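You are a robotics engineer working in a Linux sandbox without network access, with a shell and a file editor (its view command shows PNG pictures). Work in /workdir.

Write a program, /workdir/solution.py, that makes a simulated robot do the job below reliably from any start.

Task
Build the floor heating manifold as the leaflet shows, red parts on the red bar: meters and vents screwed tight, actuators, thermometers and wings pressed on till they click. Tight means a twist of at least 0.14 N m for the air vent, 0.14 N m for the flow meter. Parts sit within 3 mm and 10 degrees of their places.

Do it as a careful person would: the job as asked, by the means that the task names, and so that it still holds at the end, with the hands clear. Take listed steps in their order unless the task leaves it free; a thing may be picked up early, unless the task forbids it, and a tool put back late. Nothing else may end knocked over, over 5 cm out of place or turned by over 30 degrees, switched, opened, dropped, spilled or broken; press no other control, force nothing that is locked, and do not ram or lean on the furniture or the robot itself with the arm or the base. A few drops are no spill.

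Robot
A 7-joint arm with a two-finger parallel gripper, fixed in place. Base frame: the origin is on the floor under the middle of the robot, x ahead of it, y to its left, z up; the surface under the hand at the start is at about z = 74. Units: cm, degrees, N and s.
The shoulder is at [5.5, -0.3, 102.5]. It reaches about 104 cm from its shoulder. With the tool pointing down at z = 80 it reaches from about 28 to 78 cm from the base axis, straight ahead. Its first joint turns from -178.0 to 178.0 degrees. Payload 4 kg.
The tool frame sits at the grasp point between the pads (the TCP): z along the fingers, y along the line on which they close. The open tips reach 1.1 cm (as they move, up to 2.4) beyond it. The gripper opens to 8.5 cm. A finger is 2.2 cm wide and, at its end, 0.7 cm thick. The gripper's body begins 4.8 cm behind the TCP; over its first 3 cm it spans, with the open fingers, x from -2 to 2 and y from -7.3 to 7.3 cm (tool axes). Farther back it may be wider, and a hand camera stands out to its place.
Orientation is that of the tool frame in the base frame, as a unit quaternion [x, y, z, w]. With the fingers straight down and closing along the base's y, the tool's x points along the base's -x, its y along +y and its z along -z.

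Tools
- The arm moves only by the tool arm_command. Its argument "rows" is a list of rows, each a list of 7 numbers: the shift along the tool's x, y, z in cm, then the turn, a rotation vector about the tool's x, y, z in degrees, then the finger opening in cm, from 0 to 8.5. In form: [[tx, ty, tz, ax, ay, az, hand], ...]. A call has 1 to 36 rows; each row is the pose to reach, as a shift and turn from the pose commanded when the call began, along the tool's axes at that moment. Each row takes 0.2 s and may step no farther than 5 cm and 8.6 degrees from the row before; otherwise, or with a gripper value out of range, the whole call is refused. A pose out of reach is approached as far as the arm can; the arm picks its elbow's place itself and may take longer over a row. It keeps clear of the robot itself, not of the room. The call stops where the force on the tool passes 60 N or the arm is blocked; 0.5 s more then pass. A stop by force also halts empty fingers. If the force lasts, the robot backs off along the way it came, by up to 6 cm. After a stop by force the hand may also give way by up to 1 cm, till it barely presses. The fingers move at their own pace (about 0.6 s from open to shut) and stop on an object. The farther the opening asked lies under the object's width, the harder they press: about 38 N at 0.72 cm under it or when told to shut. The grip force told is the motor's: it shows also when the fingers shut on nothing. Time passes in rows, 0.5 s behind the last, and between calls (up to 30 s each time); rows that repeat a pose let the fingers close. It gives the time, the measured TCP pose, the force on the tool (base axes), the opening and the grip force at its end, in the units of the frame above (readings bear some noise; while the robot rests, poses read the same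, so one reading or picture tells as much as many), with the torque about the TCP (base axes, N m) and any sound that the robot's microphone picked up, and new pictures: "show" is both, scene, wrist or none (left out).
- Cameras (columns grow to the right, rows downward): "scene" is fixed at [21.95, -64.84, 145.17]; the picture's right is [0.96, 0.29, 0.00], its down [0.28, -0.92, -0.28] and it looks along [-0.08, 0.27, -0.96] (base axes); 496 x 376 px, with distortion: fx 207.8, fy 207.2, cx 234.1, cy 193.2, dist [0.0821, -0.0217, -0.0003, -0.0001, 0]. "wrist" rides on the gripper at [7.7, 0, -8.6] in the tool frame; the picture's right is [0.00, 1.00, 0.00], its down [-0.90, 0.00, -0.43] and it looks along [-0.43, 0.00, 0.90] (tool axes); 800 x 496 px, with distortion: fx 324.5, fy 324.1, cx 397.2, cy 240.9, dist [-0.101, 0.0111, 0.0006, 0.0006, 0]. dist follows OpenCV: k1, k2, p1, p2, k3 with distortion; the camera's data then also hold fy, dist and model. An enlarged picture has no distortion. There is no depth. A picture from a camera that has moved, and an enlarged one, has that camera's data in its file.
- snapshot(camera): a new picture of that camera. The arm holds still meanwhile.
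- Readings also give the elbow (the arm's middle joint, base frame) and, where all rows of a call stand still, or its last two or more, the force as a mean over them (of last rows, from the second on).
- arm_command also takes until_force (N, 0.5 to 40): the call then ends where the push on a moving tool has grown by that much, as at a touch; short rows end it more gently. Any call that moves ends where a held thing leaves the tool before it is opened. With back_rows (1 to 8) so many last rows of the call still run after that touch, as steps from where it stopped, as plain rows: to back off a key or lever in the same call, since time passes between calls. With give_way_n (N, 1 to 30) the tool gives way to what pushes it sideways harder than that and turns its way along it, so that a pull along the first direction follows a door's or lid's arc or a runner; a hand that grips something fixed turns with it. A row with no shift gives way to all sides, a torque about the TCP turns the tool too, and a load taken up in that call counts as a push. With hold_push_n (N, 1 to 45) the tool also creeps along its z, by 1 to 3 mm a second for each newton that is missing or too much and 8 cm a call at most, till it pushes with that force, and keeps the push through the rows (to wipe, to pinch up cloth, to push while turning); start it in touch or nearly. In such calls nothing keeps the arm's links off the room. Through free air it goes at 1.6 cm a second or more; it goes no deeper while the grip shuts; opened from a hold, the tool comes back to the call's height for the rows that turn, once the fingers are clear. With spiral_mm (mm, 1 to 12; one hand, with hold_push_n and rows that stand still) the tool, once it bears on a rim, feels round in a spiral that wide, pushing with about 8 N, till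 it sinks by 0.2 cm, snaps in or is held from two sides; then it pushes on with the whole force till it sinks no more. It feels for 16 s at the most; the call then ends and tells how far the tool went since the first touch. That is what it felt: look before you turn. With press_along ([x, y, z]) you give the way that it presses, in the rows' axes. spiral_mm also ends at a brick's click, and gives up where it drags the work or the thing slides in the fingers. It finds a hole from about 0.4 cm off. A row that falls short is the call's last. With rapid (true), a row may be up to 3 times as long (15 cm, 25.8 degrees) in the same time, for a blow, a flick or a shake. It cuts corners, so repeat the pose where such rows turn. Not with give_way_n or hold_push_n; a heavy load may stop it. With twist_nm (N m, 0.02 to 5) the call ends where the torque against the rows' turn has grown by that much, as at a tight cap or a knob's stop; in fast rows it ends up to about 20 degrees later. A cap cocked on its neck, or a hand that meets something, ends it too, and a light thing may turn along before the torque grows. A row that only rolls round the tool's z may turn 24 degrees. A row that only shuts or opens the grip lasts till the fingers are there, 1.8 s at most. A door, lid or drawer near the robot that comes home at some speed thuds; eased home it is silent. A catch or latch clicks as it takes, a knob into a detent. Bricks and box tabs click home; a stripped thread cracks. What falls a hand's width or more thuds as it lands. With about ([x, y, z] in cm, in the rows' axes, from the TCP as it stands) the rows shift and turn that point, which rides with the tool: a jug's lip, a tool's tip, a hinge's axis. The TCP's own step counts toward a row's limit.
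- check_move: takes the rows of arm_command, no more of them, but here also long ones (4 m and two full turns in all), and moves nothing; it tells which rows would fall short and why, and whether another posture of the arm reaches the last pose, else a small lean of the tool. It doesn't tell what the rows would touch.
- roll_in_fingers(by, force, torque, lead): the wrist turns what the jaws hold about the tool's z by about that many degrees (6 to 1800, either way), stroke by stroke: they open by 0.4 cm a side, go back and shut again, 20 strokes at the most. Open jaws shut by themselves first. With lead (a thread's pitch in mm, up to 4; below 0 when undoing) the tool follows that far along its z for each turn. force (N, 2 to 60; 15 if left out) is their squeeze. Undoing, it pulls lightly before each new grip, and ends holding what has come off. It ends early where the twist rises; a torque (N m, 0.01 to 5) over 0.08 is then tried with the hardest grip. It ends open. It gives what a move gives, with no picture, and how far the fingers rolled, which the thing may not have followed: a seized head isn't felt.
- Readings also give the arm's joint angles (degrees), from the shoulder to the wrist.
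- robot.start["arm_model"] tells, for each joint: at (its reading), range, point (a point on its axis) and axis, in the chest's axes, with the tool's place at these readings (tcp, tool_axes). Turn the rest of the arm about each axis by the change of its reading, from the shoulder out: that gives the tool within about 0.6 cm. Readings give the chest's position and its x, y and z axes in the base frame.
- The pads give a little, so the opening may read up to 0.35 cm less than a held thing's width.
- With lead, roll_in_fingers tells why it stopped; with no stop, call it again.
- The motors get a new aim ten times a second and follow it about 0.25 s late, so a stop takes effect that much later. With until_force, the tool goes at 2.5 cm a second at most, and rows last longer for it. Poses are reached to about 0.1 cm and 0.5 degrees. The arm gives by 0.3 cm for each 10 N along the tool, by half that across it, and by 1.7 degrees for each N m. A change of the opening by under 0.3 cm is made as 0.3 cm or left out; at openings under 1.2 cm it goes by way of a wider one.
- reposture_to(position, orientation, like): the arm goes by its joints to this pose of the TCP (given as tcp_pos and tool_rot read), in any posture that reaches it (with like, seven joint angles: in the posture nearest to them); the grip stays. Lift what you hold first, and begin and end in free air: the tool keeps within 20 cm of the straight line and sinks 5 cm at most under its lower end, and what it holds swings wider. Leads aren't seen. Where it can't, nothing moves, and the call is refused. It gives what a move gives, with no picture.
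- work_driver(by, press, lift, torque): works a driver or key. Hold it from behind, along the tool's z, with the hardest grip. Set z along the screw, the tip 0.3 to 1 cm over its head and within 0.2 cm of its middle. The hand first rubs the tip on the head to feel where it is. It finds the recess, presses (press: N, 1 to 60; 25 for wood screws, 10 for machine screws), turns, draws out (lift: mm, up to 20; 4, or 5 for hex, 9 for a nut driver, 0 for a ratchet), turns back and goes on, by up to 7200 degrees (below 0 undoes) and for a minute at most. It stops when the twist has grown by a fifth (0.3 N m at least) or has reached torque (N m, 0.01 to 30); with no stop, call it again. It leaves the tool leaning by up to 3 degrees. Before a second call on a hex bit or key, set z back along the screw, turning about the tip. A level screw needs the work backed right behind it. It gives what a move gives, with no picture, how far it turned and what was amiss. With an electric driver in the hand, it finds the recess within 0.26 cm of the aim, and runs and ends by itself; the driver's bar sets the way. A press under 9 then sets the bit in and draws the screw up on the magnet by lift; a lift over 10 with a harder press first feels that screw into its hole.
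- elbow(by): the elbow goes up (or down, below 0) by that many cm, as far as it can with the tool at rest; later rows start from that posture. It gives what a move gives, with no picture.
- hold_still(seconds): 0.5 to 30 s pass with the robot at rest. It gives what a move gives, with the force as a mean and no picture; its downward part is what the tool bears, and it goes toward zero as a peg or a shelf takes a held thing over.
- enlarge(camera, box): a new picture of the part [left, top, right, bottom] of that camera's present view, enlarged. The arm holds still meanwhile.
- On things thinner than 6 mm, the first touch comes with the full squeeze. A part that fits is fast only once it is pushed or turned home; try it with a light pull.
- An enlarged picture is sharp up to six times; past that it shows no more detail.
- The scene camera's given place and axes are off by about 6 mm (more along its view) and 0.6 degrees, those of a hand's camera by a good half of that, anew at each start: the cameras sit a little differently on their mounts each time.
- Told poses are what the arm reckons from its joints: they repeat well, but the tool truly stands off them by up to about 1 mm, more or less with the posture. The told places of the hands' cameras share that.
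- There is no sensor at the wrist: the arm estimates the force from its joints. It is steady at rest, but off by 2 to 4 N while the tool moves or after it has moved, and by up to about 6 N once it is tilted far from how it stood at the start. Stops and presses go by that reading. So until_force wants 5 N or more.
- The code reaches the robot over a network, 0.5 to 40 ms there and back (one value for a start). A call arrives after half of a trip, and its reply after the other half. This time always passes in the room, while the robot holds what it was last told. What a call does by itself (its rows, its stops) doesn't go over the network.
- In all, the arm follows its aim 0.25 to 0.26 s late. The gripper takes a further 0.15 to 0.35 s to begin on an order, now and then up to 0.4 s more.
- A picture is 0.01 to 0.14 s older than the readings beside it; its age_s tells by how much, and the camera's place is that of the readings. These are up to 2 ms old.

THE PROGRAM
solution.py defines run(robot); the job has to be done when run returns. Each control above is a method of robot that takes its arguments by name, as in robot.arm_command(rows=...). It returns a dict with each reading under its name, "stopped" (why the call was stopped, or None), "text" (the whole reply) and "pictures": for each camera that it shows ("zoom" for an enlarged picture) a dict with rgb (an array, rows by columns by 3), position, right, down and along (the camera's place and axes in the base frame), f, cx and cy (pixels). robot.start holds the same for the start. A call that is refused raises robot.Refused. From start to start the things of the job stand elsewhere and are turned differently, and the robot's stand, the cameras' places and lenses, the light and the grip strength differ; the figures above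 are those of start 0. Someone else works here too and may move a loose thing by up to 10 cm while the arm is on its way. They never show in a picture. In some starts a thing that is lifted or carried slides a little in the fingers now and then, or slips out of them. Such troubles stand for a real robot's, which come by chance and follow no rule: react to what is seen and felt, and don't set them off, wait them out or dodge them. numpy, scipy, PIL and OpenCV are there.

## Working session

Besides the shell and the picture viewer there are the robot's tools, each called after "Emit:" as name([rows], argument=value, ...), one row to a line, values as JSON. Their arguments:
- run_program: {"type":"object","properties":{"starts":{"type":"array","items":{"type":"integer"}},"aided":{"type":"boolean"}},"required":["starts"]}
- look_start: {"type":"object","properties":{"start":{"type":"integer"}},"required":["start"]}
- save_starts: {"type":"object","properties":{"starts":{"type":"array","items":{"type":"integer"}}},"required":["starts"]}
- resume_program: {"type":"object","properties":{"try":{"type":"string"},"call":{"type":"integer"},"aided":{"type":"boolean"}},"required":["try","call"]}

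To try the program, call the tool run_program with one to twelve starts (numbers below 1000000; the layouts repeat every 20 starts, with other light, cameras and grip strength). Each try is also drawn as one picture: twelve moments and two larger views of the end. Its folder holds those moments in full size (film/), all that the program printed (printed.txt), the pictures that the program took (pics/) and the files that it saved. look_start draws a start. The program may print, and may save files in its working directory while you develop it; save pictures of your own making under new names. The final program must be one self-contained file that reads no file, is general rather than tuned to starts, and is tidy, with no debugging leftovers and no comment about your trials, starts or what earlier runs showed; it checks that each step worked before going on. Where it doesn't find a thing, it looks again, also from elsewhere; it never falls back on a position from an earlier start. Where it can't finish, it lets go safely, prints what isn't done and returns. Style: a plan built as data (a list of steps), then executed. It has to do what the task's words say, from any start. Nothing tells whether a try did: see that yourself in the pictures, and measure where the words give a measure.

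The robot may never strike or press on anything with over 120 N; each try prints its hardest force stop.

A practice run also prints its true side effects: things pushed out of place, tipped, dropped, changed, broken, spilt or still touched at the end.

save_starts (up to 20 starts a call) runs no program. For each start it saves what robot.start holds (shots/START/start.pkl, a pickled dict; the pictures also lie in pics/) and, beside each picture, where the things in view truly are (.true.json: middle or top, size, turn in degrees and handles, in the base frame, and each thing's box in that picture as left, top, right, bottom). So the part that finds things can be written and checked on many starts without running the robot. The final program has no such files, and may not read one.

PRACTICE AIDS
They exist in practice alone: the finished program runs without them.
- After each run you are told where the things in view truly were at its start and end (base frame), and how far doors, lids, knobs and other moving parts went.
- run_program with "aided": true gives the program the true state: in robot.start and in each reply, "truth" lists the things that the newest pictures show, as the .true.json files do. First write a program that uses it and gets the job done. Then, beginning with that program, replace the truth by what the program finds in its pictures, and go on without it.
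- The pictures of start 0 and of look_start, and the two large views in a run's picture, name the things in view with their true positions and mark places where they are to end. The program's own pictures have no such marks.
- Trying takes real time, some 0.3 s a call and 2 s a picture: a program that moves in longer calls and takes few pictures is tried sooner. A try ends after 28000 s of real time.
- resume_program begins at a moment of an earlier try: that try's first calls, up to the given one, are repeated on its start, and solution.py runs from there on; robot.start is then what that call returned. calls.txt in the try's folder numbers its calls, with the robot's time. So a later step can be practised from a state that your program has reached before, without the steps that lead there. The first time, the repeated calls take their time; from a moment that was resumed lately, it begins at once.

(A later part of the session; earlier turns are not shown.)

```bash
cd /workdir; cat dev/src/50_arm.py; cat dev/hooks.py
```

```text
# ---------------------------------------------------------------------------------------------
# The arm
# ---------------------------------------------------------------------------------------------

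def between(start, end, pace=4.0):
    """Poses along a straight move, no farther apart than the pace (cm) and 8 degrees."""
    motion = untwist(inverse(start) @ end)
    count = int(max(np.linalg.norm(motion[:3]) / pace, np.linalg.norm(motion[3:]) / 8)) + 1
    return list(start @ twist(np.arange(1, count + 1)[:, None] / count * motion))


class Arm:
    """The robot's moves and its hand camera. `load` is the held part, posed in the tool frame."""
    DETOURS = ((0, 0), (3, 0), (7, 0), (3, 10), (13, 0), (7, 20), (20, 0), (13, 32))

    def __init__(self, robot, room):
        self.robot, self.room, self.reply = robot, room, robot.start
        self.kinematics, self.camera = Kinematics(robot.start), robot.start["pictures"]["wrist"]
        self.lens, self.eye = inverse(self.tool) @ camera_pose(self.camera), Eye(np.eye(4))
        self.aim, self.opening, self.load, self.clicked = self.tool, self.gap, None, False

    @property
    def tool(self):
        return make_pose(Rotation.from_quat(self.reply["tool_rot"]).as_matrix(), self.reply["tcp_pos"])

    @property
    def gap(self):
        return float(np.clip(round(self.reply["finger_gap"], 1), 0, 8.5))

    def call(self, control, aim=None, **arguments):
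        """Runs a control that is meant to end at `aim`; returns why it was stopped, or None."""
        try:
            self.reply = getattr(self.robot, control)(**arguments)
        except self.robot.Refused as refusal:
            raise Trouble(f"{control} was refused: {refusal}") from refusal
        self.clicked |= any(line.startswith("heard") and ("snap" in line or "click" in line)
                            for line in self.reply["text"].splitlines())
        stopped = self.reply["stopped"]
        self.aim = aim if aim is not None and not stopped and near(self.tool, aim) else self.tool
        return stopped

    def follow(self, poses, **options):
        for batch in (poses[start:start + 36] for start in range(0, len(poses), 36)):
            rows = [[*untwist(inverse(self.aim) @ pose).tolist(), self.opening] for pose in batch]
            if stopped := self.call("arm_command", batch[-1], rows=rows, **options):
                return stopped
        return None

    def move(self, goal):
        """A straight move through free air."""
        for _ in range(3):
            if near(self.aim, goal, 0.04, 0.3):
                return
            if stopped := self.follow(between(self.aim, goal)):
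                raise Trouble(f"a move was stopped: {stopped}")

    def rise(self, height):
        self.follow(between(self.aim, raised(self.aim, height), 2.5))

    def lower(self, goal, careful, force=6.0):
        """Comes down till it touches, slowly in the last stretch; returns the height left."""
        above = raised(goal, min(careful, self.aim[2, 3] - goal[2, 3]))
        self.follow(between(self.aim, above) + between(above, goal, max(0.12, careful / 20)),
                    until_force=force)
        return self.tool[2, 3] - goal[2, 3]

    def push(self, force, **options):
        """Pushes along the tool, then takes the push back; returns the height that it got to."""
        before = self.reply["ft_force"][2]
        self.follow([self.aim] * 10, hold_push_n=force, **options)
        height, left = self.tool[2, 3], self.reply["ft_force"][2] - before
        if left > 5:
            self.rise(0.03 * left)
        return height

    def set_fingers(self, opening):
        self.opening = float(np.clip(opening, 0, 8.5))
        self.follow([self.aim])

    def outer_points(self):
        points = hand_points(self.gap)
        return np.vstack(points + ([apply(self.load.pose, self.load.shape.hull)] if self.load else []))

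    def headroom(self, poses, relief, margin):
        """How far hand and load are above what is known, and above anything lying about."""
        points = self.outer_points()
        lowest = (poses[:, 2, :3] @ points.T).min(1) + poses[:, 2, 3]
        return np.minimum(relief.headroom(poses, points, margin), lowest - self.room.table - 4.5)

    def travel(self, poses, costs=0.0, sweep=0.0):
        """Goes by the joints, above everything, to the handiest of these poses."""
        poses, relief = poses.reshape(-1, 4, 4), self.room.relief()
        joints, penalties = self.kinematics.postures(poses, relief, sweep=sweep)
        ways = np.abs(joints - self.reply["joint angles"]).max(2)
        costs = penalties + np.reshape(costs, (-1, 1)) + ways / 120
        for index in np.argsort(costs, None)[:min(np.isfinite(costs).sum(), 4)]:
            pose, posture = poses[index // 2], joints[index // 2, index % 2]
            if any(self.swing(pose, posture, relief, *detour) for detour in self.DETOURS):
                return self.move(pose)
        raise Trouble("the arm finds no way")

    def swing(self, pose, posture, relief, lift, bow):
        """Rises and swings to above the pose if that way is free; `bow` raises its middle."""
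        ends = np.array([self.aim, pose])
        heights = ends[:, 2, 3] + 2.2 - self.headroom(ends, relief, 2.5)
        ends[:, 2, 3] = np.maximum(heights + lift, ends[:, 2, 3])
        joints, margins = self.kinematics.polish(ends, [self.reply["joint angles"], posture], 12)
        share = np.linspace(0, 1, 49)[:, None]
        path = joints[0] + share * (joints[1] - joints[0]) - bow * np.sin(np.pi * share) * np.eye(7)[1]
        tools = self.kinematics.forward(path)[0]
        if min(margins.min(), self.headroom(tools, relief, 2.0).min() - 1.2,
               self.kinematics.headroom(path, relief).min()) < 0:
            return False
        tools[-1] = ends[1]
        places = tools[:, :3, 3]
        bulge = np.linalg.norm(np.cross(places - places[0], unit(places[-1] - places[0])), axis=1).max()
        legs = 3 if bow or bulge > 24 else 2 if bulge > 10 else 1
        if ends[0, 2, 3] > self.aim[2, 3] + 0.3:
            self.rise(ends[0, 2, 3] - self.aim[2, 3])
        for index in range(48 // legs, 49, 48 // legs):
            try:
                stopped = self.call("reposture_to", tools[index], position=places[index].tolist(),
                                    orientation=Rotation.from_matrix(tools[index, :3, :3]).as_quat().tolist(),
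                                    like=path[index].tolist())
            except Trouble:
                return False
            if stopped:
                raise Trouble(f"a swing was stopped: {stopped}")
        return True

    def photo(self, box):
        picture = self.robot.enlarge(camera="wrist", box=[int(edge) for edge in box])["pictures"]["zoom"]
        return View(picture, self.eye, Body(finger_shape(self.gap), self.tool))

    def close_up(self, point, radius):
        """A picture that shows this much around a point."""
        seen = apply(inverse(self.tool @ self.lens), point)
        flat, focal = seen[:2] / max(seen[2], 1), self.camera["f"]
        size = np.array(self.camera["rgb"].shape[1::-1])
        middle = [self.camera["cx"], self.camera["cy"]] + focal * flat / (1 - self.camera["dist"][0] * flat @ flat)
        half = size * np.clip(focal * radius / max(seen[2], 1) / size[1], 0.09, 0.5)
        middle = np.clip(middle, half, size - half)
        return self.photo([*(middle - half), *(middle + half)])

    def look(self, point, distance, elevation, azimuth):
        """A picture of a point from about this side of it, or None if the arm cannot get there."""
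        tries = np.array(list(product((0, 20, -20, 40, -40), (0, 12), range(0, 360, 30))))
        aims = (shift(point) @ turn(UP, azimuth + tries[:, 0]) @ turn(EY, np.maximum(90 - elevation - tries[:, 1], 0))
                @ shift(distance * UP) @ FLIP @ turn(UP, tries[:, 2]) @ turn(EX, -16.5))
        poses = aims @ inverse(self.lens)
        free = self.headroom(poses, self.room.relief(), 2.5) > 2.2
        try:
            self.travel(poses[free], (np.abs(tries[:, :2]) @ [0.05, 0.12])[free])
        except Trouble:
            return None
        return self.photo([165, 0, 635, 290])




# ======== dev hooks ========
import sys, time, pickle, traceback, os
np.set_printoptions(precision=2, suppress=True, linewidth=250)
DEV = dict(n=0, truth=[], t=0)
def LOG(*a):
    import resource; m = resource.getrusage(0).ru_maxrss // 1000
    if m > DEV.get('rss', 0) + 25: DEV['rss'] = m; a = (*a, 'RSS', m)
    print('%4d %4.0f' % (DEV['n'], DEV['t']), *a, file=DEV['f'], flush=True)
class Spy:
    def __init__(s, r): s.r, s.start, s.Refused = r, r.start, r.Refused
    def __getattr__(s, name):
        def f(**k):
            try: out = getattr(s.r, name)(**k)
            except s.r.Refused as e:
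                LOG('REFUSED', name, str(e)[:150], {a: np.round(b, 1) for a, b in k.items() if a != 'rows'}); raise
            if DEV['t'] > DEV.get('limit', 3500): raise TimeoutError('dev limit')
            DEV['n'] += 1; DEV['t'] = out.get('time_s', DEV['t'])
            if out.get('truth'): DEV['truth'] = out['truth']
            if name != 'enlarge':
                extra = [l[:70] for l in out['text'].split('\n') if not l.startswith(('joint', 'elbow', 'chest', 'tool_rot', 'time_s', 'tcp_pos', 'ft_', 'finger_gap', 'grasp_force', 'mean', 'truth'))]
                opts = {a: b for a, b in k.items() if a not in ('rows', 'position', 'orientation', 'like')}
                LOG('  .', name[:4], *opts.items(), out['tcp_pos'], 'F', out['ft_force'], 'Tz', out['ft_torque'][2], 'g', out['finger_gap'], 'j', np.round(out['joint angles']).astype(int)[[2, 4, 5, 6]], *extra)
            return out
        return f
def versus(b, name):
    T = [t for t in DEV['truth'] if t['name'].split()[-1] == name.split()[-1]]
    c = b.centre if name != 'manifold' else apply(b.pose, [-2.5, 0, 4.1])
    t = min(T, key=lambda t: np.linalg.norm(t['centre'] - c), default=None)
    return '' if t is None else 'err %s tilt %.0f/%s yaw %.0f/%s' % (c - t['centre'], b.tilt, t['tilt'], heading(b.pose[:3, 0]), t['yaw'])
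def wrapm(cls, name, before=None, after=None):
    f = getattr(cls, name)
    def g(self, *a, **k):
        if before: before(self, *a, **k)
        try: r = f(self, *a, **k)
        except Trouble as e:
            if not hasattr(e, 'seen'): LOG('TROUBLE in', name, ':', e); e.seen = 1
            raise
        if after: after(self, r, *a, **k)
        return r
    setattr(cls, name, g)
_fit = fit
def fit(views, bodies, others=(), *a, **k):
    p0 = bodies[0].pose; s = _fit(views, bodies, others, *a, **k); DEV['fits'] = (DEV.get('fits', []) + [round(s, 2)])[-6:]
    DEV['last'] = (views, bodies, others); return s
def shot(tag, bodies=None):
    views, B, others = DEV['last']; v = views[0]; im = v.rgb[..., ::-1].copy()
    for p in Outline(v, bodies or B, [], 0.2, 0.2).pixels: cv2.circle(im, tuple((p * 8).round().astype(int).tolist()), 10, (0, 255, 0), -1, cv2.LINE_AA, 3)
    cv2.imwrite('d%04d_%s.jpg' % (DEV['n'], tag), im, [1, 80])
    pickle.dump(dict(jpg=cv2.imencode('.jpg', v.rgb, [1, 95])[1], told=v.told, eye=(v.eye.mount, v.eye.tint), f=v.focal, mid=v.middle, tool=v.fingers.pose, gap=DEV['arm'].gap, truth=DEV['truth'], before=DEV.get('before'), room=roomstate(DEV['arm'].room)), open('d%04d_%s.pkl' % (DEV['n'], tag), 'wb'))
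def roomstate(r):
    return dict(table=r.table, manifold=r.manifold.pose, leaflet=r.leaflet.pose, trays={c: t.pose for c, t in r.trays.items()}, rag=r.rag.astype(np.float32), loose=[(p.kind.name, p.pose) for p in r.loose], mounted=[(p.kind.name, p.pose) for p in r.mounted])
def reset(s, *a, **k): DEV['fits'] = []
def pre(part): DEV['fits'] = []; DEV['before'] = (part.kind.name, part.pose)
sg = lambda T: int(angle_between(T[:3, 2], -UP) * np.sign(T[2, 0]))
wrapm(Scout, 'calibrate', after=lambda s, r, *a: LOG('CAL table %.2f' % s.room.table, untwist(s.arm.eye.mount), versus(s.room.manifold, 'manifold')))
wrapm(Scout, 'survey', after=lambda s, r, c, *a: LOG('SURVEY', c, a, len(s.room.loose), [(p.kind.name.split()[-1][:4], *p.centre[:2].round().astype(int).tolist(), round(p.tilt)) for p in s.room.loose if np.linalg.norm(p.centre - c) < 32]))
wrapm(Scout, 'confirm', lambda s, p: pre(p), lambda s, r, p: (LOG('CONFIRM', r, DEV['fits'], 'moved', p.centre - apply(DEV['before'][1], p.shape.centre), versus(p, p.kind.name)), shot('confirm')))
def _load(s, r):
    L = s.arm.load; b = Body(L.shape, s.arm.tool @ L.pose)
    LOG('LOAD', DEV['fits'], 'moved', L.centre - apply(DEV['before'][1], L.shape.centre), untwist(L.pose @ inverse(DEV['before'][1]))[3:], versus(b, L.kind.name)); shot('load', [b])
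wrapm(Scout, 'measure_load', lambda s: pre(s.arm.load), _load)
wrapm(Scout, 'measure_manifold', lambda s, *a: (reset(s), DEV.update(before=('manifold', s.room.manifold.pose))), lambda s, r, *a: (LOG('MANIFOLD', DEV['fits'], 'moved', untwist(inverse(DEV['before'][1]) @ s.room.manifold.pose)[[0, 1, 5]], versus(s.room.manifold, 'manifold')), shot('man')))
wrapm(Scout, 'height_on_seat', after=lambda s, r, st: (LOG('SEAT', r if r is None else round(r, 2), DEV['fits'][1:], versus(st.part, st.kind.name)), shot('seat', [st.part])))
wrapm(Fitter, 'plan', after=lambda s, m, st: LOG('PLAN', m.part.kind.name, m.part.centre, 'tilt %.0f' % m.part.tilt, '->', m.goal[:3, 3], 'tilt %.0f' % angle_between(m.goal[:3, 2], UP), 'cost %.1f w %.1f o %.1f' % (m.cost, m.grasp.width, m.grasp.opening), 'lean', sg(m.part.pose @ m.grasp.pose), sg(m.goal @ m.grasp.pose)))
wrapm(Fitter, 'carry_out', lambda s, st: LOG('STEP', st), lambda s, r, st: LOG('DONE', st))
for _n in ('advance', 'make_fast'): wrapm(Fitter, _n)
wrapm(Arm, 'travel')
_init = Arm.__init__
def _arm(s, *a): _init(s, *a); DEV['arm'] = s
Arm.__init__ = _arm
_run = run
def run(robot):
    DEV['f'] = open('log.txt', 'w'); t0 = time.process_time()
    try: _run(Spy(robot))
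    except Exception: LOG('CRASH', traceback.format_exc()); print('CRASH', traceback.format_exc()[-300:])
    import resource; LOG('END cpu %.0f rss %d' % (time.process_time() - t0, resource.getrusage(0).ru_maxrss / 1000))
_carry_out = Fitter.carry_out
def _co(s, st):
    try: _carry_out(s, st)
    except Trouble as e: LOG('FAILED', st, e); print('FAILED', st, e)
Fitter.carry_out = _co
```

```bash
cd /workdir; cat dev/src/60_fitter.py
```

```text
# ---------------------------------------------------------------------------------------------
# Finding things
# ---------------------------------------------------------------------------------------------

TABLE, NEEDLE = 74.0, 145.0


def read_dial(part, views):
    """Turns a thermometer's model about its axis, so that its needle lies on the one seen."""
    angles = np.arange(0, 360, 2)
    needle = np.linspace(0.4, 1.2, 9)[:, None] * EX + (part.kind.length + 0.03) * UP
    points, score = apply(part.pose @ turn(UP, angles), needle), np.zeros(len(angles))
    for view in views:
        if angle_between(view.origin - part.centre, part.pose[:3, 2]) < 65:
            u, v, _ = view.balanced()
            score += view.read(u - v if part.kind.colour == RED else -u - v, view.project(points)).mean(1)
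    if score.any():
        part.pose = part.pose @ turn(UP, angles[gaussian_filter1d(score, 1.5, mode="wrap").argmax()] - NEEDLE)


class Scout:
    """Keeps the knowledge of the room up to date."""

    def __init__(self, arm, room, steps):
        self.arm, self.room, self.steps = arm, room, steps

    def look_round(self, point, distance, elevation):
        views = [self.arm.look(point, distance, elevation, heading(point) + side) for side in (70, 180, 290)]
        return [view for view in views if view]

    def pan(self, height, reach):
        views, side = [], np.sign(self.arm.tool[1, 3]) or 1
        for azimuth in side * np.array([75, 37, 0, -37, -75]):
            place = self.arm.kinematics.shoulder * [1, 1, 0] + reach * level(azimuth) + height * UP
            with suppress(Trouble):
                self.arm.travel(shift(place) @ hand_down(azimuth + 180, -28))
                views.append(self.arm.photo([0, 0, *self.arm.camera["rgb"].shape[1::-1]]))
        self.arm.eye.tint = table_tint(views)
        return views

    def get_bearings(self):
        """Finds the big things, calibrates the camera on the manifold and lists the parts."""
        room, views = self.room, []
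        for height, reach in ((113, 42), (118, 50), (113, 34)):
            views += self.pan(height, reach)
            room.manifold = find_manifold(views, room.table)
            room.leaflet = room.manifold and find_leaflet(views, room.manifold)
            if room.leaflet:
                break
        else:
            raise Trouble("the manifold or its leaflet is not to be seen")
        self.calibrate(views)
        fit(views, [room.leaflet], [room.manifold], LEVEL, (2, 1), step=2)
        room.rag = find_rag(views, room.solids(), room.table)
        for colour in NAMES:
            room.trays[colour] = find_tray(views, colour, room.solids(), room.manifold.centre, 48, room.table)[0]
        for colour, tray in list(room.trays.items()):
            self.survey(tray.centre, 25, colour)

    def calibrate(self, wide_views):
        arm, room = self.arm, self.room
        top = room.manifold.centre + 4 * UP
        views = [view for view in wide_views if view.shows(room.manifold.centre, 40)]
        views += filter(None, [arm.look(top, distance, elevation, heading(top) + side) for distance, elevation, side
                               in ((31, 58, 90), (26, 86, 180), (33, 72, 180), (31, 58, 270))])
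        if calibrate(views, room.manifold, room.table, 0.15) < 0.6:
            raise Trouble("the camera cannot be calibrated")
        room.table = self.feel_table()
        room.manifold.pose[2, 3] = room.table
        calibrate(views, room.manifold, room.table, 0.01)
        room.leaflet.pose[2, 3] = room.manifold.pose[2, 3] = room.table

    def feel_table(self):
        """The table's height, from a touch on the rim of a port."""
        arm, manifold = self.arm, self.room.manifold
        rims = manifold.pose @ shift([0, -BAR, PORT_TOP + tip_reach(1.2)]) @ hand_down(np.arange(0, 360, 90))
        arm.set_fingers(1.2)
        arm.travel(raised(rims, 3))
        left = arm.lower(raised(arm.aim, -3.6), 1.2)
        arm.rise(4)
        arm.set_fingers(8.5)
        return manifold.pose[2, 3] + (left - 0.64 if 0.1 < left < 1.1 else 0)

    def survey(self, centre, half, tray=None):
        """Finds the loose parts round a place anew; a tray's colour limits it to that tray's set."""
        room, centre = self.room, np.r_[centre[:2], self.room.table + 1]
        views = self.look_round(centre, 22 + 0.85 * half, 60)
        if len(views) < 2:
            return
        for colour, known in room.trays.items():
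            if np.linalg.norm(known.centre - centre) < 12:
                body, strength = find_tray(views, colour, [room.manifold, room.leaflet], known.centre, 12, room.table)
                room.trays[colour] = body if strength > 0.35 else known
        room.loose = [part for part in room.loose if np.abs(part.centre - centre).max() > half - 2
                      or sum(view.shows(part.centre, 25) for view in views) < 2]
        wanted = Counter(step.kind for step in self.steps if step.part is None and tray in (None, step.tray))
        if tray is None:
            wanted -= Counter(part.kind for part in room.loose)
        found = find_parts(views, wanted, room.solids(), centre, half, room.table)
        for part in found:
            if part.kind in THERMOMETERS.values():
                read_dial(part, views)
        room.loose += found

    def search(self, step, last_seen):
        """Looks in ever more places till a part for this step is known."""
        room = self.room
        homes = [room.trays[step.tray].centre, room.manifold.centre, room.trays[RED + BLUE - step.tray].centre]
        places = [*last_seen, *homes, *(home + 19 * level(heading(home) + side)
                                        for home in homes for side in (0, 90, 180, 270))]
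        for place in places:
            if any(part.kind is step.kind for part in room.loose):
                return
            self.survey(place, 20)
        raise Trouble("no such part is to be found")

    def confirm(self, part):
        """Measures a part again from where the hand is; returns whether it is still there."""
        view, others = self.arm.close_up(part.centre, part.shape.radius + 2.5), self.room.solids(without=part)
        flat = min(angle_between(up, part.pose[2, :3]) for up in rest_ups(part.kind, part.pose[2, :3])) < 1
        spread = [0.4, 0.4, 0.01, 0.05, 0.05, 6] if flat else [0.4, 0.4, 0.1, 3, 3, 6]
        for wide in (False, True):
            guess, votes = replace(part), votes_without([view], others, 0.05)
            if wide:
                settle([view], votes, guess, [1.2, 1.2, 0, 0, 0, 15], 0.2)
            share = fit([view], [guess], others, spread, (0.4, 0.2, 0.1), step=0.15)
            got, most = support([view], votes, guess.shape, guess.pose, 0.15)
            if share > 0.55 and got[0] > 0.1 * most[0]:
                part.pose = guess.pose
                if part.kind in THERMOMETERS.values():
                    read_dial(part, [view])
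                return True
        return False

    def measure_load(self):
        """Measures how the part sits in the fingers."""
        arm, load = self.arm, self.arm.load
        held = Part(load.shape, arm.tool @ load.pose, load.kind)
        view, axes = arm.close_up(held.centre, held.shape.radius + 1), arm.tool[:3, :3]
        kept, slid = replace(held), replace(held)
        share = fit([view], [kept], (), [0.15, 0.03, 0.04, 0.1, 0.5, 0.5], (0.25, 0.1), axes, 0.1)
        if share < 0.8:
            settle([view], [view.votes], slid, [0.4, 0.4, 0.4, 6, 6, 6], 0.15)
            if fit([view], [slid], (), [0.4, 0.1, 0.4, 2, 10, 2], (0.4, 0.2, 0.1), axes, 0.1) > share + 0.12:
                kept = slid
        load.pose = inverse(arm.tool) @ kept.pose

    def measure_manifold(self, point):
        """Measures the manifold again near a point; returns the view, or None if it has gone."""
        arm, room = self.arm, self.room
        view = arm.close_up(point, 6.5)
        held = [Body(arm.load.shape, arm.tool @ arm.load.pose)] if arm.load else []
        guess = replace(room.manifold)
        share = fit([view], [guess], room.mounted + held, [0.5, 0.5, 0.005, 0.01, 0.01, 1], (0.5, 0.2, 0.1))
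        if share < 0.5:
            return None
        room.move_manifold(guess.pose)
        return view

    def find_manifold_again(self):
        room = self.room
        views = self.look_round(room.manifold.centre, 42, 65)
        votes = [view.votes for view in views]
        attitudes = [turn(UP, heading(room.manifold.pose[:3, 0]) + yaw) for yaw in range(-45, 46, 5)]
        places = ground_grid(room.manifold.pose[:3, 3], 13, 0.8, room.table).reshape(-1, 3)
        manifold = best_rated([rate_upright(views, votes, guess, [], 0.6)
                               for guess in scan(views, votes, MANIFOLD, attitudes, places, 0.8, 4, 2)], 0.35)
        if manifold is None:
            raise Trouble("the manifold is not to be seen")
        room.move_manifold(manifold.pose)

    def height_on_seat(self, step):
        """How far the step's part stands above its place, or None if it is not on its seat."""
        room, part = self.room, step.part
        view = self.measure_manifold(part.centre)
        if view is None:
            raise Trouble("the manifold has moved")
        view = self.arm.close_up(part.centre, part.shape.radius + 1.5)
        others, ratings = room.solids(without=part), []
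        for height in (0, 0.35, 0.7, 1.1):
            guess = Body(part.shape, raised(part.pose, step.home + room.table - part.pose[2, 3] + height))
            share = fit([view], [guess], others, [0.03, 0.03, 0.3, 0.3, 0.3, 3], (0.25, 0.1), step=0.1)
            ratings.append((share, share, guess))
        best = best_rated(ratings, 0.5)
        return best and best.pose[2, 3] - room.table - step.home


# ---------------------------------------------------------------------------------------------
# Doing the steps
# ---------------------------------------------------------------------------------------------

class Fitter:
    """Carries out the steps."""
    ATTEMPTS, TORQUE, LEAD = 16, 0.22, 1.2

    def __init__(self, robot, steps):
        self.room = Room(TABLE)
        self.arm = Arm(robot, self.room)
        self.scout = Scout(self.arm, self.room, steps)
        self.last_seen = []

    def carry_out(self, step):
        """Fetches and fixes one part, starting over where something goes wrong."""
        trouble = Trouble("the part cannot be brought upright")
        for _ in range(self.ATTEMPTS):
            try:
                if step.part is None:
                    self.advance(step)
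                if step.part is not None:
                    return self.make_fast(step)
            except Trouble as error:
                trouble = error
                self.let_go()
        raise trouble

    def plan(self, step):
        """The best next move among all parts of the step's kind."""
        self.scout.search(step, self.last_seen)
        self.last_seen = []
        parts = [part for part in self.room.loose if part.kind is step.kind]
        moves = []
        for part in sorted(parts, key=lambda part: part.tilt):
            if not any(move.cost < 20 for move in moves) or part.tilt < 8:
                moves += filter(None, [Planner(self.arm.kinematics, self.room, part).next_move(step)])
        if not moves:
            self.scout.survey(parts[0].centre, 12)
            raise Trouble("the part cannot be gripped where it lies")
        return min(moves, key=lambda move: move.cost)

    def advance(self, step):
        """Makes one move: the part is laid aside, turned upright or put on its seat."""
        move = self.plan(step)
        if self.pick(move):
            step.moves += 1
            if move.goal[2, 3] > self.room.table + 5:
                self.put_on(step, move)
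            else:
                self.set_down(move)

    def pick(self, move):
        """Grips the part and lifts it; returns False if it lies otherwise than was planned for."""
        arm, part, grasp = self.arm, move.part, move.grasp
        planned = part.pose
        arm.travel(raised(part.pose @ grasp.pose, HOVER))
        arm.set_fingers(grasp.opening)
        if not self.scout.confirm(part):
            self.scout.survey(part.centre, 15)
            raise Trouble("the part is not where it was")
        change = untwist(inverse(planned) @ part.pose)
        if np.linalg.norm(change[:3]) > 0.6 or np.linalg.norm(change[3:]) > 8:
            return False
        goal = part.pose @ grasp.pose
        self.room.failed_grips.append(goal)
        arm.move(raised(goal, HOVER))
        if arm.lower(goal, 0.6, 7) > 0.3:
            arm.rise(HOVER)
            self.scout.survey(part.centre, 12)
            raise Trouble("the fingers met something on the way to the part")
        arm.set_fingers(0)
        self.room.loose.remove(part)
        self.last_seen = [part.centre]
        held = inverse(arm.tool) @ part.pose
        held[1, 3] = inverse(grasp.pose)[1, 3]
        arm.load = Part(part.shape, held, part.kind)
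        if abs(arm.gap - grasp.width) > 0.7:
            arm.set_fingers(grasp.opening)
            arm.load = None
            raise Trouble("the fingers missed the part")
        self.room.failed_grips.pop()
        arm.rise(2)
        return True

    def carry(self, pose, sweep=0.0):
        """Brings the held part to a pose of the tool, and measures it there."""
        arm, gap = self.arm, self.arm.gap
        arm.travel(pose, sweep=sweep)
        if arm.gap < min(0.5, gap / 2):
            raise Trouble("the part slipped out")
        self.scout.measure_load()

    def release(self, width):
        self.arm.set_fingers(width + RELEASE)
        load, self.arm.load = self.arm.load, None
        return Part(load.shape, self.arm.tool @ load.pose, load.kind)

    def set_down(self, move):
        arm, room = self.arm, self.room
        self.carry(raised(move.goal @ move.grasp.pose, 3))
        self.last_seen = [move.goal[:3, 3]]
        goal = move.goal @ inverse(arm.load.pose)
        if angle_between(move.goal[:3, 2], UP) > 1:
            goal = move.goal @ move.grasp.pose
        arm.move(raised(goal, 3))
        arm.lower(raised(goal, -0.4), 1.0)
        part = self.release(arm.gap)
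        arm.rise(HOVER)
        up = min(rest_ups(part.kind, part.pose[2, :3]), key=lambda up: angle_between(up, part.pose[2, :3]))
        room.loose.append(let_down(rested(part, up, room.table), room.solids(), room.table))
        if part.tilt > 20 and not self.scout.confirm(room.loose[-1]):
            self.scout.survey(part.centre, 12)

    def put_on(self, step, move):
        """Sets the held part on its seat, pushes it on and lets go of it."""
        arm, room, depth = self.arm, self.room, step.entry - step.home
        hold = inverse(step.seat(room.manifold)) @ move.goal
        for _ in range(3):
            self.carry(raised(step.seat(room.manifold) @ hold @ move.grasp.pose, depth + 3.5), step.sweep)
            self.last_seen = [step.seat(room.manifold)[:3, 3]]
            if self.scout.measure_manifold(self.last_seen[0] + depth * UP):
                break
            self.scout.find_manifold_again()
        goal = step.seat(room.manifold) @ hold @ inverse(arm.load.pose)
        arm.move(raised(goal, depth + 3))
        arm.clicked = False
        left = arm.lower(raised(goal, -0.1), depth + 0.6) - 0.1
        if left > depth - step.slack:
            arm.push(8, spiral_mm=3)
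        if step.fixing in ("push", "click") and not arm.clicked:
            arm.push(33)
        step.part = self.release(arm.gap)
        step.part.pose = step.seat(room.manifold) @ hold
        step.hand, step.fast = hold @ move.grasp.pose, arm.clicked or step.fixing in ("lay", "push")
        room.mounted.append(step.part)

    def make_fast(self, step):
        """Screws or presses the part home if it is not yet, and checks that it is."""
        for _ in range(3):
            if not step.fast:
                step.fast = self.screw(step) if step.fixing == "screw" else self.press(step)
            self.go_over(step, step.hand, step.kind.length + 2)
            height = self.scout.height_on_seat(step)
            if height is None:
                self.room.mounted.remove(step.part)
                step.part = None
                raise Trouble("the part is not on its seat")
            step.fast = step.fast and height < 0.25
            if step.fast:
                return
        raise Trouble("the part does not go home")

    def go_over(self, step, hand, height):
        """Brings the tool to a pose in the seat's frame, this much higher."""
        arm = self.arm
        goal = raised(step.seat(self.room.manifold) @ hand, height)
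        miss = untwist(inverse(arm.aim) @ goal)
        if np.linalg.norm(miss[:2]) > 1 or np.linalg.norm(miss[3:5]) > 5:
            arm.travel(raised(step.seat(self.room.manifold) @ step.hand, height), sweep=step.sweep)
        arm.move(goal)

    def screw(self, step):
        """Turns the part, stroke by stroke, till it is tight; returns whether it got so."""
        arm = self.arm
        for stroke in range(26):
            arm.opening = step.kind.grip.width + ROLL_RELEASE
            height = max(0.5 - 0.1 * self.LEAD * stroke * step.sweep / 180, 0)
            self.go_over(step, step.hand @ turn(UP, -step.sweep), height)
            stopped = arm.call("roll_in_fingers", by=2 * step.sweep, force=20, torque=self.TORQUE,
                               lead=self.LEAD)
            if stopped:
                return "twist" in stopped
        return False

    def press(self, step):
        """Presses on the part with the fingertips; returns whether that brought it home."""
        arm, kind = self.arm, step.kind
        self.go_over(step, step.hand, kind.length + 2)
        arm.set_fingers(step.tips[0])
        hand = step.hand.copy()
        hand[2, 3] = step.tips[1] + tip_reach(step.tips[0])
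        top = step.seat(self.room.manifold) @ hand
        arm.lower(top, 1.2)
        left = arm.push(45) - top[2, 3]
        arm.rise(5)
        arm.set_fingers(kind.grip.width + RELEASE)
        return arm.clicked or left < 0.1

    def let_go(self):
        """Puts down what the hand holds, and lifts the hand."""
        arm = self.arm
        if arm.load:
            self.last_seen.insert(0, arm.tool[:3, 3])
        if arm.load and arm.gap > 0.5:
            with suppress(Trouble):
                part = Part(arm.load.shape, arm.tool @ arm.load.pose, arm.load.kind)
                grasp = Grasp(inverse(arm.load.pose), arm.gap, arm.gap + RELEASE, 0)
                planner = Planner(arm.kinematics, self.room, part)
                as_it_is = raised(shift(-part.centre) @ part.pose, part.centre[2] - foot(part))
                if move := planner.cheapest(planner.set_downs(grasp, as_it_is), planner.without):
                    self.set_down(move)
        with suppress(Trouble):
            if arm.load and arm.gap > 0.5:
                arm.lower(raised(arm.aim, self.room.table - arm.aim[2, 3]), 1.0)
                self.release(arm.gap)
            arm.load = None
            arm.rise(HOVER)


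def run(robot):
    steps = leaflet_steps()
    fitter, done = Fitter(robot, steps), 0
    try:
        fitter.scout.get_bearings()
        for step in steps:
            fitter.carry_out(step)
            done += 1
    except Trouble as trouble:
        print(f"Stopped: {trouble}. Not done:", "; ".join(map(str, steps[done:])))
    fitter.let_go()
```

```bash
cd /workdir; cat dev/sum.py dev/errs.py dev/show.sh dev/m.py dev/t10.py; wc -l dev/lib.py; python dev/sum.py 014 | cut -c1-220 | head -90
```

```text
import sys,glob,re,collections
for d in sorted(glob.glob('/workdir/runs/%s_start*'%sys.argv[1]),key=lambda d:int(d.split('start')[1])):
    L=open(d+'/log.txt').read().split('\n'); print('==',d.split('/')[-1],L[-2][:60]); step=''; last=None; n=0; ref=0
    for l in L:
        w=l.split()
        if len(w)<3: continue
        if w[2]=='STEP': step=' '.join(w[3:]).replace(' cm on the','').replace(' bar','').replace(' at ','@')
        key=None
        if w[2]=='REFUSED': ref+=1; continue
        if w[2] in('TROUBLE','FAILED'): key=' '.join(w[2:])[:100]
        elif 'heard' in l and not re.search('heard: (snap|click)',l): key='HEARD '+l.split('heard')[1][:50]
        elif 'stopped' in l and not re.search('changed by as much|twist at the wrist|held thing left',l): key='STOP '+l.split('stopped')[1][:70]
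        if key:
            if (step,key)==last: n+=1; print('+',end=''); continue
            print('\n ',w[0],w[1],step,'|',key,end=' '); last=(step,key)
    print('\n  refused',ref)
import sys,glob,re,numpy as np
np.set_printoptions(precision=2,suppress=True,linewidth=200)
num=lambda s:[float(x) for x in re.findall(r'-?\d+\.?\d*',s)]
for d in sorted(glob.glob('/workdir/runs/%s_start*'%sys.argv[1]),key=lambda d:int(d.split('start')[1])):
    L=open(d+'/log.txt').read().split('\n'); E={'CONFIRM':[],'MANIFOLD':[],'LOAD':[]}
    for l in L:
        w=l.split()
        if len(w)>2 and w[2]=='CAL': print(d.split('/')[-1],re.sub(r'\s+',' ',' '.join(w[3:]))[:100])
        if len(w)>2 and w[2] in E and 'err' in l:
            e=num(l.split('err')[1].split(']')[0])
            if np.abs(e).max()<1.5: E[w[2]].append(e)
    if all(E.values()): print('   ',*['%s xy50/90 %.2f %.2f z %.2f |'%(k[:4],*np.percentile(np.hypot(*np.array(v)[:,:2].T),[50,90]),np.median(np.array(v)[:,2])) for k,v in E.items()])
#!/bin/bash
# run start from to
awk -v a=$3 -v b=$4 '$1>=a && $1<=b' /workdir/runs/$1_start$2/log.txt | grep -v REFUSED | sed -E "s/ j \[[^]]*\]//; s/stopped in row ([0-9]+): the force on.*/TOUCH/; s/\('until_force', [0-9.]+\)/low/; s/\('by'.*'lead', 1.2\)//; s/ +/ /g; s/\[ /[/g; s/ \]/]/g" | cut -c1-${5:-175}
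import sys,glob,cv2,numpy as np
# m.py cols width run:start:n ...
cols,w=int(sys.argv[1]),int(sys.argv[2]); ims=[]
for a in sys.argv[3:]:
    r,s,n=a.split(':')
    for f in sorted(glob.glob('/workdir/runs/%s_start%s/d%04d_*.jpg'%(r,s,int(n)))):
        im=cv2.imread(f); im=cv2.resize(im,(w,w*im.shape[0]//im.shape[1]),interpolation=cv2.INTER_AREA); cv2.putText(im,a,(3,14),0,0.5,(0,0,255),2); ims.append(im)
h=max(i.shape[0] for i in ims); ims=[np.pad(i,((0,h-i.shape[0]),(0,0),(0,0))) for i in ims]
while len(ims)%cols: ims.append(ims[0]*0)
cv2.imwrite('/workdir/v/a.png',np.vstack([np.hstack(ims[k:k+cols]) for k in range(0,len(ims),cols)]))
exec(open('/workdir/dev/lib.py').read())
big=pickle.load(open('dev/big.pkl','rb')); P=pickle.load(open('dev/parts.pkl','rb'))
def mkroom(s):
    D,eye,man,V=calibrated(s); room=Room(man.pose[2,3]); room.manifold=man; room.leaflet=Body(LEAFLET,big[s][0])
    room.trays={c:Body(TRAY[c],p) for c,p in zip((RED,BLUE),big[s][1])}; room.rag=np.array(big[s][2]).reshape(-1,3)
    room.loose=[Part(KINDS[n].shape,p,KINDS[n]) for side,n,p in P[s]]
    for b in room.trays.values(): b.pose[2,3]=room.table
    for p in room.loose: p.pose=raised(p.pose,room.table-74)
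    return Kinematics(D['start']),room
if __name__=='__main__':
  for s in (STARTS if len(sys.argv)<2 else map(int,sys.argv[1:])):
    kin,room=mkroom(s); t0=time.time(); out=[]
    for step in leaflet_steps():
        for k in range(4):
            moves=[m for p in room.loose if p.kind is step.kind and (m:=Planner(kin,room,p).next_move(step))]
            if not moves: out.append('!!NONE %s %s'%(step.kind.name,[(p.centre.round(1),round(p.tilt)) for p in room.loose if p.kind is step.kind])); break
            m=min(moves,key=lambda m:m.cost); a=m.part.pose@m.grasp.pose; b=m.goal@m.grasp.pose
            sg=lambda T:int(angle_between(T[:3,2],-UP)*np.sign(T[2,0]))
            m.part.pose=m.goal; ex=26+2*step.moves; step.moves+=1
            if m.part.tilt>5: q=m.part; q.pose=rested(q,min(rest_ups(q.kind,q.pose[2,:3]),key=lambda up: angle_between(up,q.pose[2,:3])),foot(q)).pose
            if m.goal[2,3]>room.table+5:
                room.loose.remove(m.part); room.mounted.append(m.part)
                if m.cost>5: out.append('%s M%.0f'%(step.kind.name.split()[-1][:4],m.cost))
                break
            out.append('%s %s%.0f(%d,%d)'%(step.kind.name.split()[-1][:4],'R' if m.part.tilt>5 else 'S',m.cost-(ex if m.part.tilt>5 else 20),sg(a),sg(b)))
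    print(s,'%.0fs'%(time.time()-t0),' '.join(out),flush=True)
33 dev/lib.py
== 014_start0 1007 2314 END cpu 97 rss 291

  747 1833 red wing@-16 red | TROUBLE in advance : the fingers missed the part ++++
  871 2048 red wing@-16 red | HEARD : thud stopped: the held thing left the tool; the  
  871 2048 red wing@-16 red | TROUBLE in travel : a swing was stopped: the held thing left the tool; the commanded pose is now the 
  refused 7
== 014_start2  976 2214 END cpu 102 rss 285

  139 376 flow meter@0 red | STOP  in row 10: it sank and bears again, or is held from two sides; 
  145 387 flow meter@0 red | STOP : the jaws are shut, and hold nothing 
  148 389 flow meter@0 red | TROUBLE in make_fast : the part is not on its seat 
  243 662 flow meter@5 red | TROUBLE in plan : the part cannot be gripped where it lies ++++++++
  682 1731 air vent@10.5 blue | TROUBLE in height_on_seat : the manifold has moved 
  751 1845 actuator@0 blue | TROUBLE in advance : the part is not where it was 
  874 2050 blue thermometer@-10.5 blue | STOP  in row 10: it sank and bears again, or is held from two sides; 
  923 2134 red wing@-16 red | STOP  in row 10: it sank and bears again, or is held from two sides; 
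  refused 5
== 014_start6 1165 2625 END cpu 133 rss 291

  361 984 valve insert@-5 blue | TROUBLE in travel : a swing was stopped: the held thing left the tool; the commanded pose is now the 
  440 1104 valve insert@5 blue | TROUBLE in advance : the part slipped out 
  461 1150 valve insert@5 blue | TROUBLE in travel : a swing was stopped: the held thing left the tool; the commanded pose is now the 
  557 1318 air vent@10.5 red | TROUBLE in advance : the part slipped out 
  592 1384 air vent@10.5 red | STOP  in row 10: it sank and bears again, or is held from two sides; 
  638 1586 air vent@10.5 blue | TROUBLE in plan : the part cannot be gripped where it lies 
  833 2019 red wing@-16 red | TROUBLE in advance : the fingers missed the part +
  1123 2554 red wing@-16 red | FAILED red wing at -16 cm on the red bar the fingers missed the part 
  refused 53
== 014_start9 1266 3002 END cpu 442 rss 318

  142 395 flow meter@0 red | TROUBLE in advance : the part is not where it was ++++++++++++
  292 636 flow meter@0 red | FAILED flow meter at 0 cm on the red bar the part is not where it was 
  303 653 flow meter@5 red | TROUBLE in advance : the part is not where it was +++++++++++++
  480 935 flow meter@5 red | FAILED flow meter at 5 cm on the red bar the part is not where it was 
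  534 1012 locking ring@5 red | TROUBLE in make_fast : the part is not on its seat 
  608 1215 locking ring@5 red | TROUBLE in plan : the part cannot be gripped where it lies +++++++++
  refused 0
== 014_start13  842 2024 END cpu 76 rss 286

  694 1734 red wing@-16 red | TROUBLE in advance : the fingers missed the part 
  781 1898 blue wing@-16 blue | TROUBLE in advance : the fingers missed the part +
  refused 1
== 014_start14  801 1888 END cpu 88 rss 288

  763 1819 red wing@-16 red | TROUBLE in travel : the arm finds no way ++++++++++++++
  784 1864 red wing@-16 red | FAILED red wing at -16 cm on the red bar the arm finds no way 
  784 1864 blue wing@-16 blue | TROUBLE in travel : the arm finds no way +++++++++++++++
  800 1887 blue wing@-16 blue | FAILED blue wing at -16 cm on the blue bar the arm finds no way 
  refused 75
== 014_start16  880 2088 END cpu 87 rss 287

  215 618 flow meter@5 red | HEARD : thud 
  241 658 flow meter@5 red | STOP  in row 10: it sank and bears again, or is held from two sides; 
  339 928 valve insert@-5 blue | TROUBLE in advance : the fingers missed the part 
  387 1003 valve insert@0 blue | TROUBLE in advance : the fingers met something on the way to the part 
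  503 1317 air vent@10.5 blue | TROUBLE in travel : a swing was stopped: the held thing left the tool; the commanded pose is now the 
  refused 2
== 014_start18 1264 3004 END cpu 207 rss 303

  582 1563 air vent@10.5 blue | TROUBLE in height_on_seat : the manifold has moved 
  586 1565 air vent@10.5 blue | TROUBLE in make_fast : the part is not on its seat 
  599 1599 air vent@10.5 blue | TROUBLE in plan : the part cannot be gripped where it lies +
  715 1902 air vent@10.5 blue | TROUBLE in advance : the part is not where it was 
  722 1915 air vent@10.5 blue | TROUBLE in plan : the part cannot be gripped where it lies 
  795 2095 air vent@10.5 blue | TROUBLE in advance : the part is not where it was +
  824 2149 air vent@10.5 blue | TROUBLE in advance : the fingers met something on the way to the part 
  831 2165 air vent@10.5 blue | TROUBLE in plan : the part cannot be gripped where it lies ++
  929 2429 air vent@10.5 blue | TROUBLE in advance : the part is not where it was 
  936 2443 air vent@10.5 blue | TROUBLE in plan : the part cannot be gripped where it lies 
  941 2450 air vent@10.5 blue | FAILED air vent at 10.5 cm on the blue bar the part cannot be gripped where it lies 
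  1096 2701 blue thermometer@-10.5 blue | STOP  in row 10: it sank and bears again, or is held from two sides; 
  1129 2752 red wing@-16 red | TROUBLE in advance : the fingers missed the part +
  1229 2929 blue wing@-16 blue | TROUBLE in advance : the fingers missed the part +
  refused 3
```

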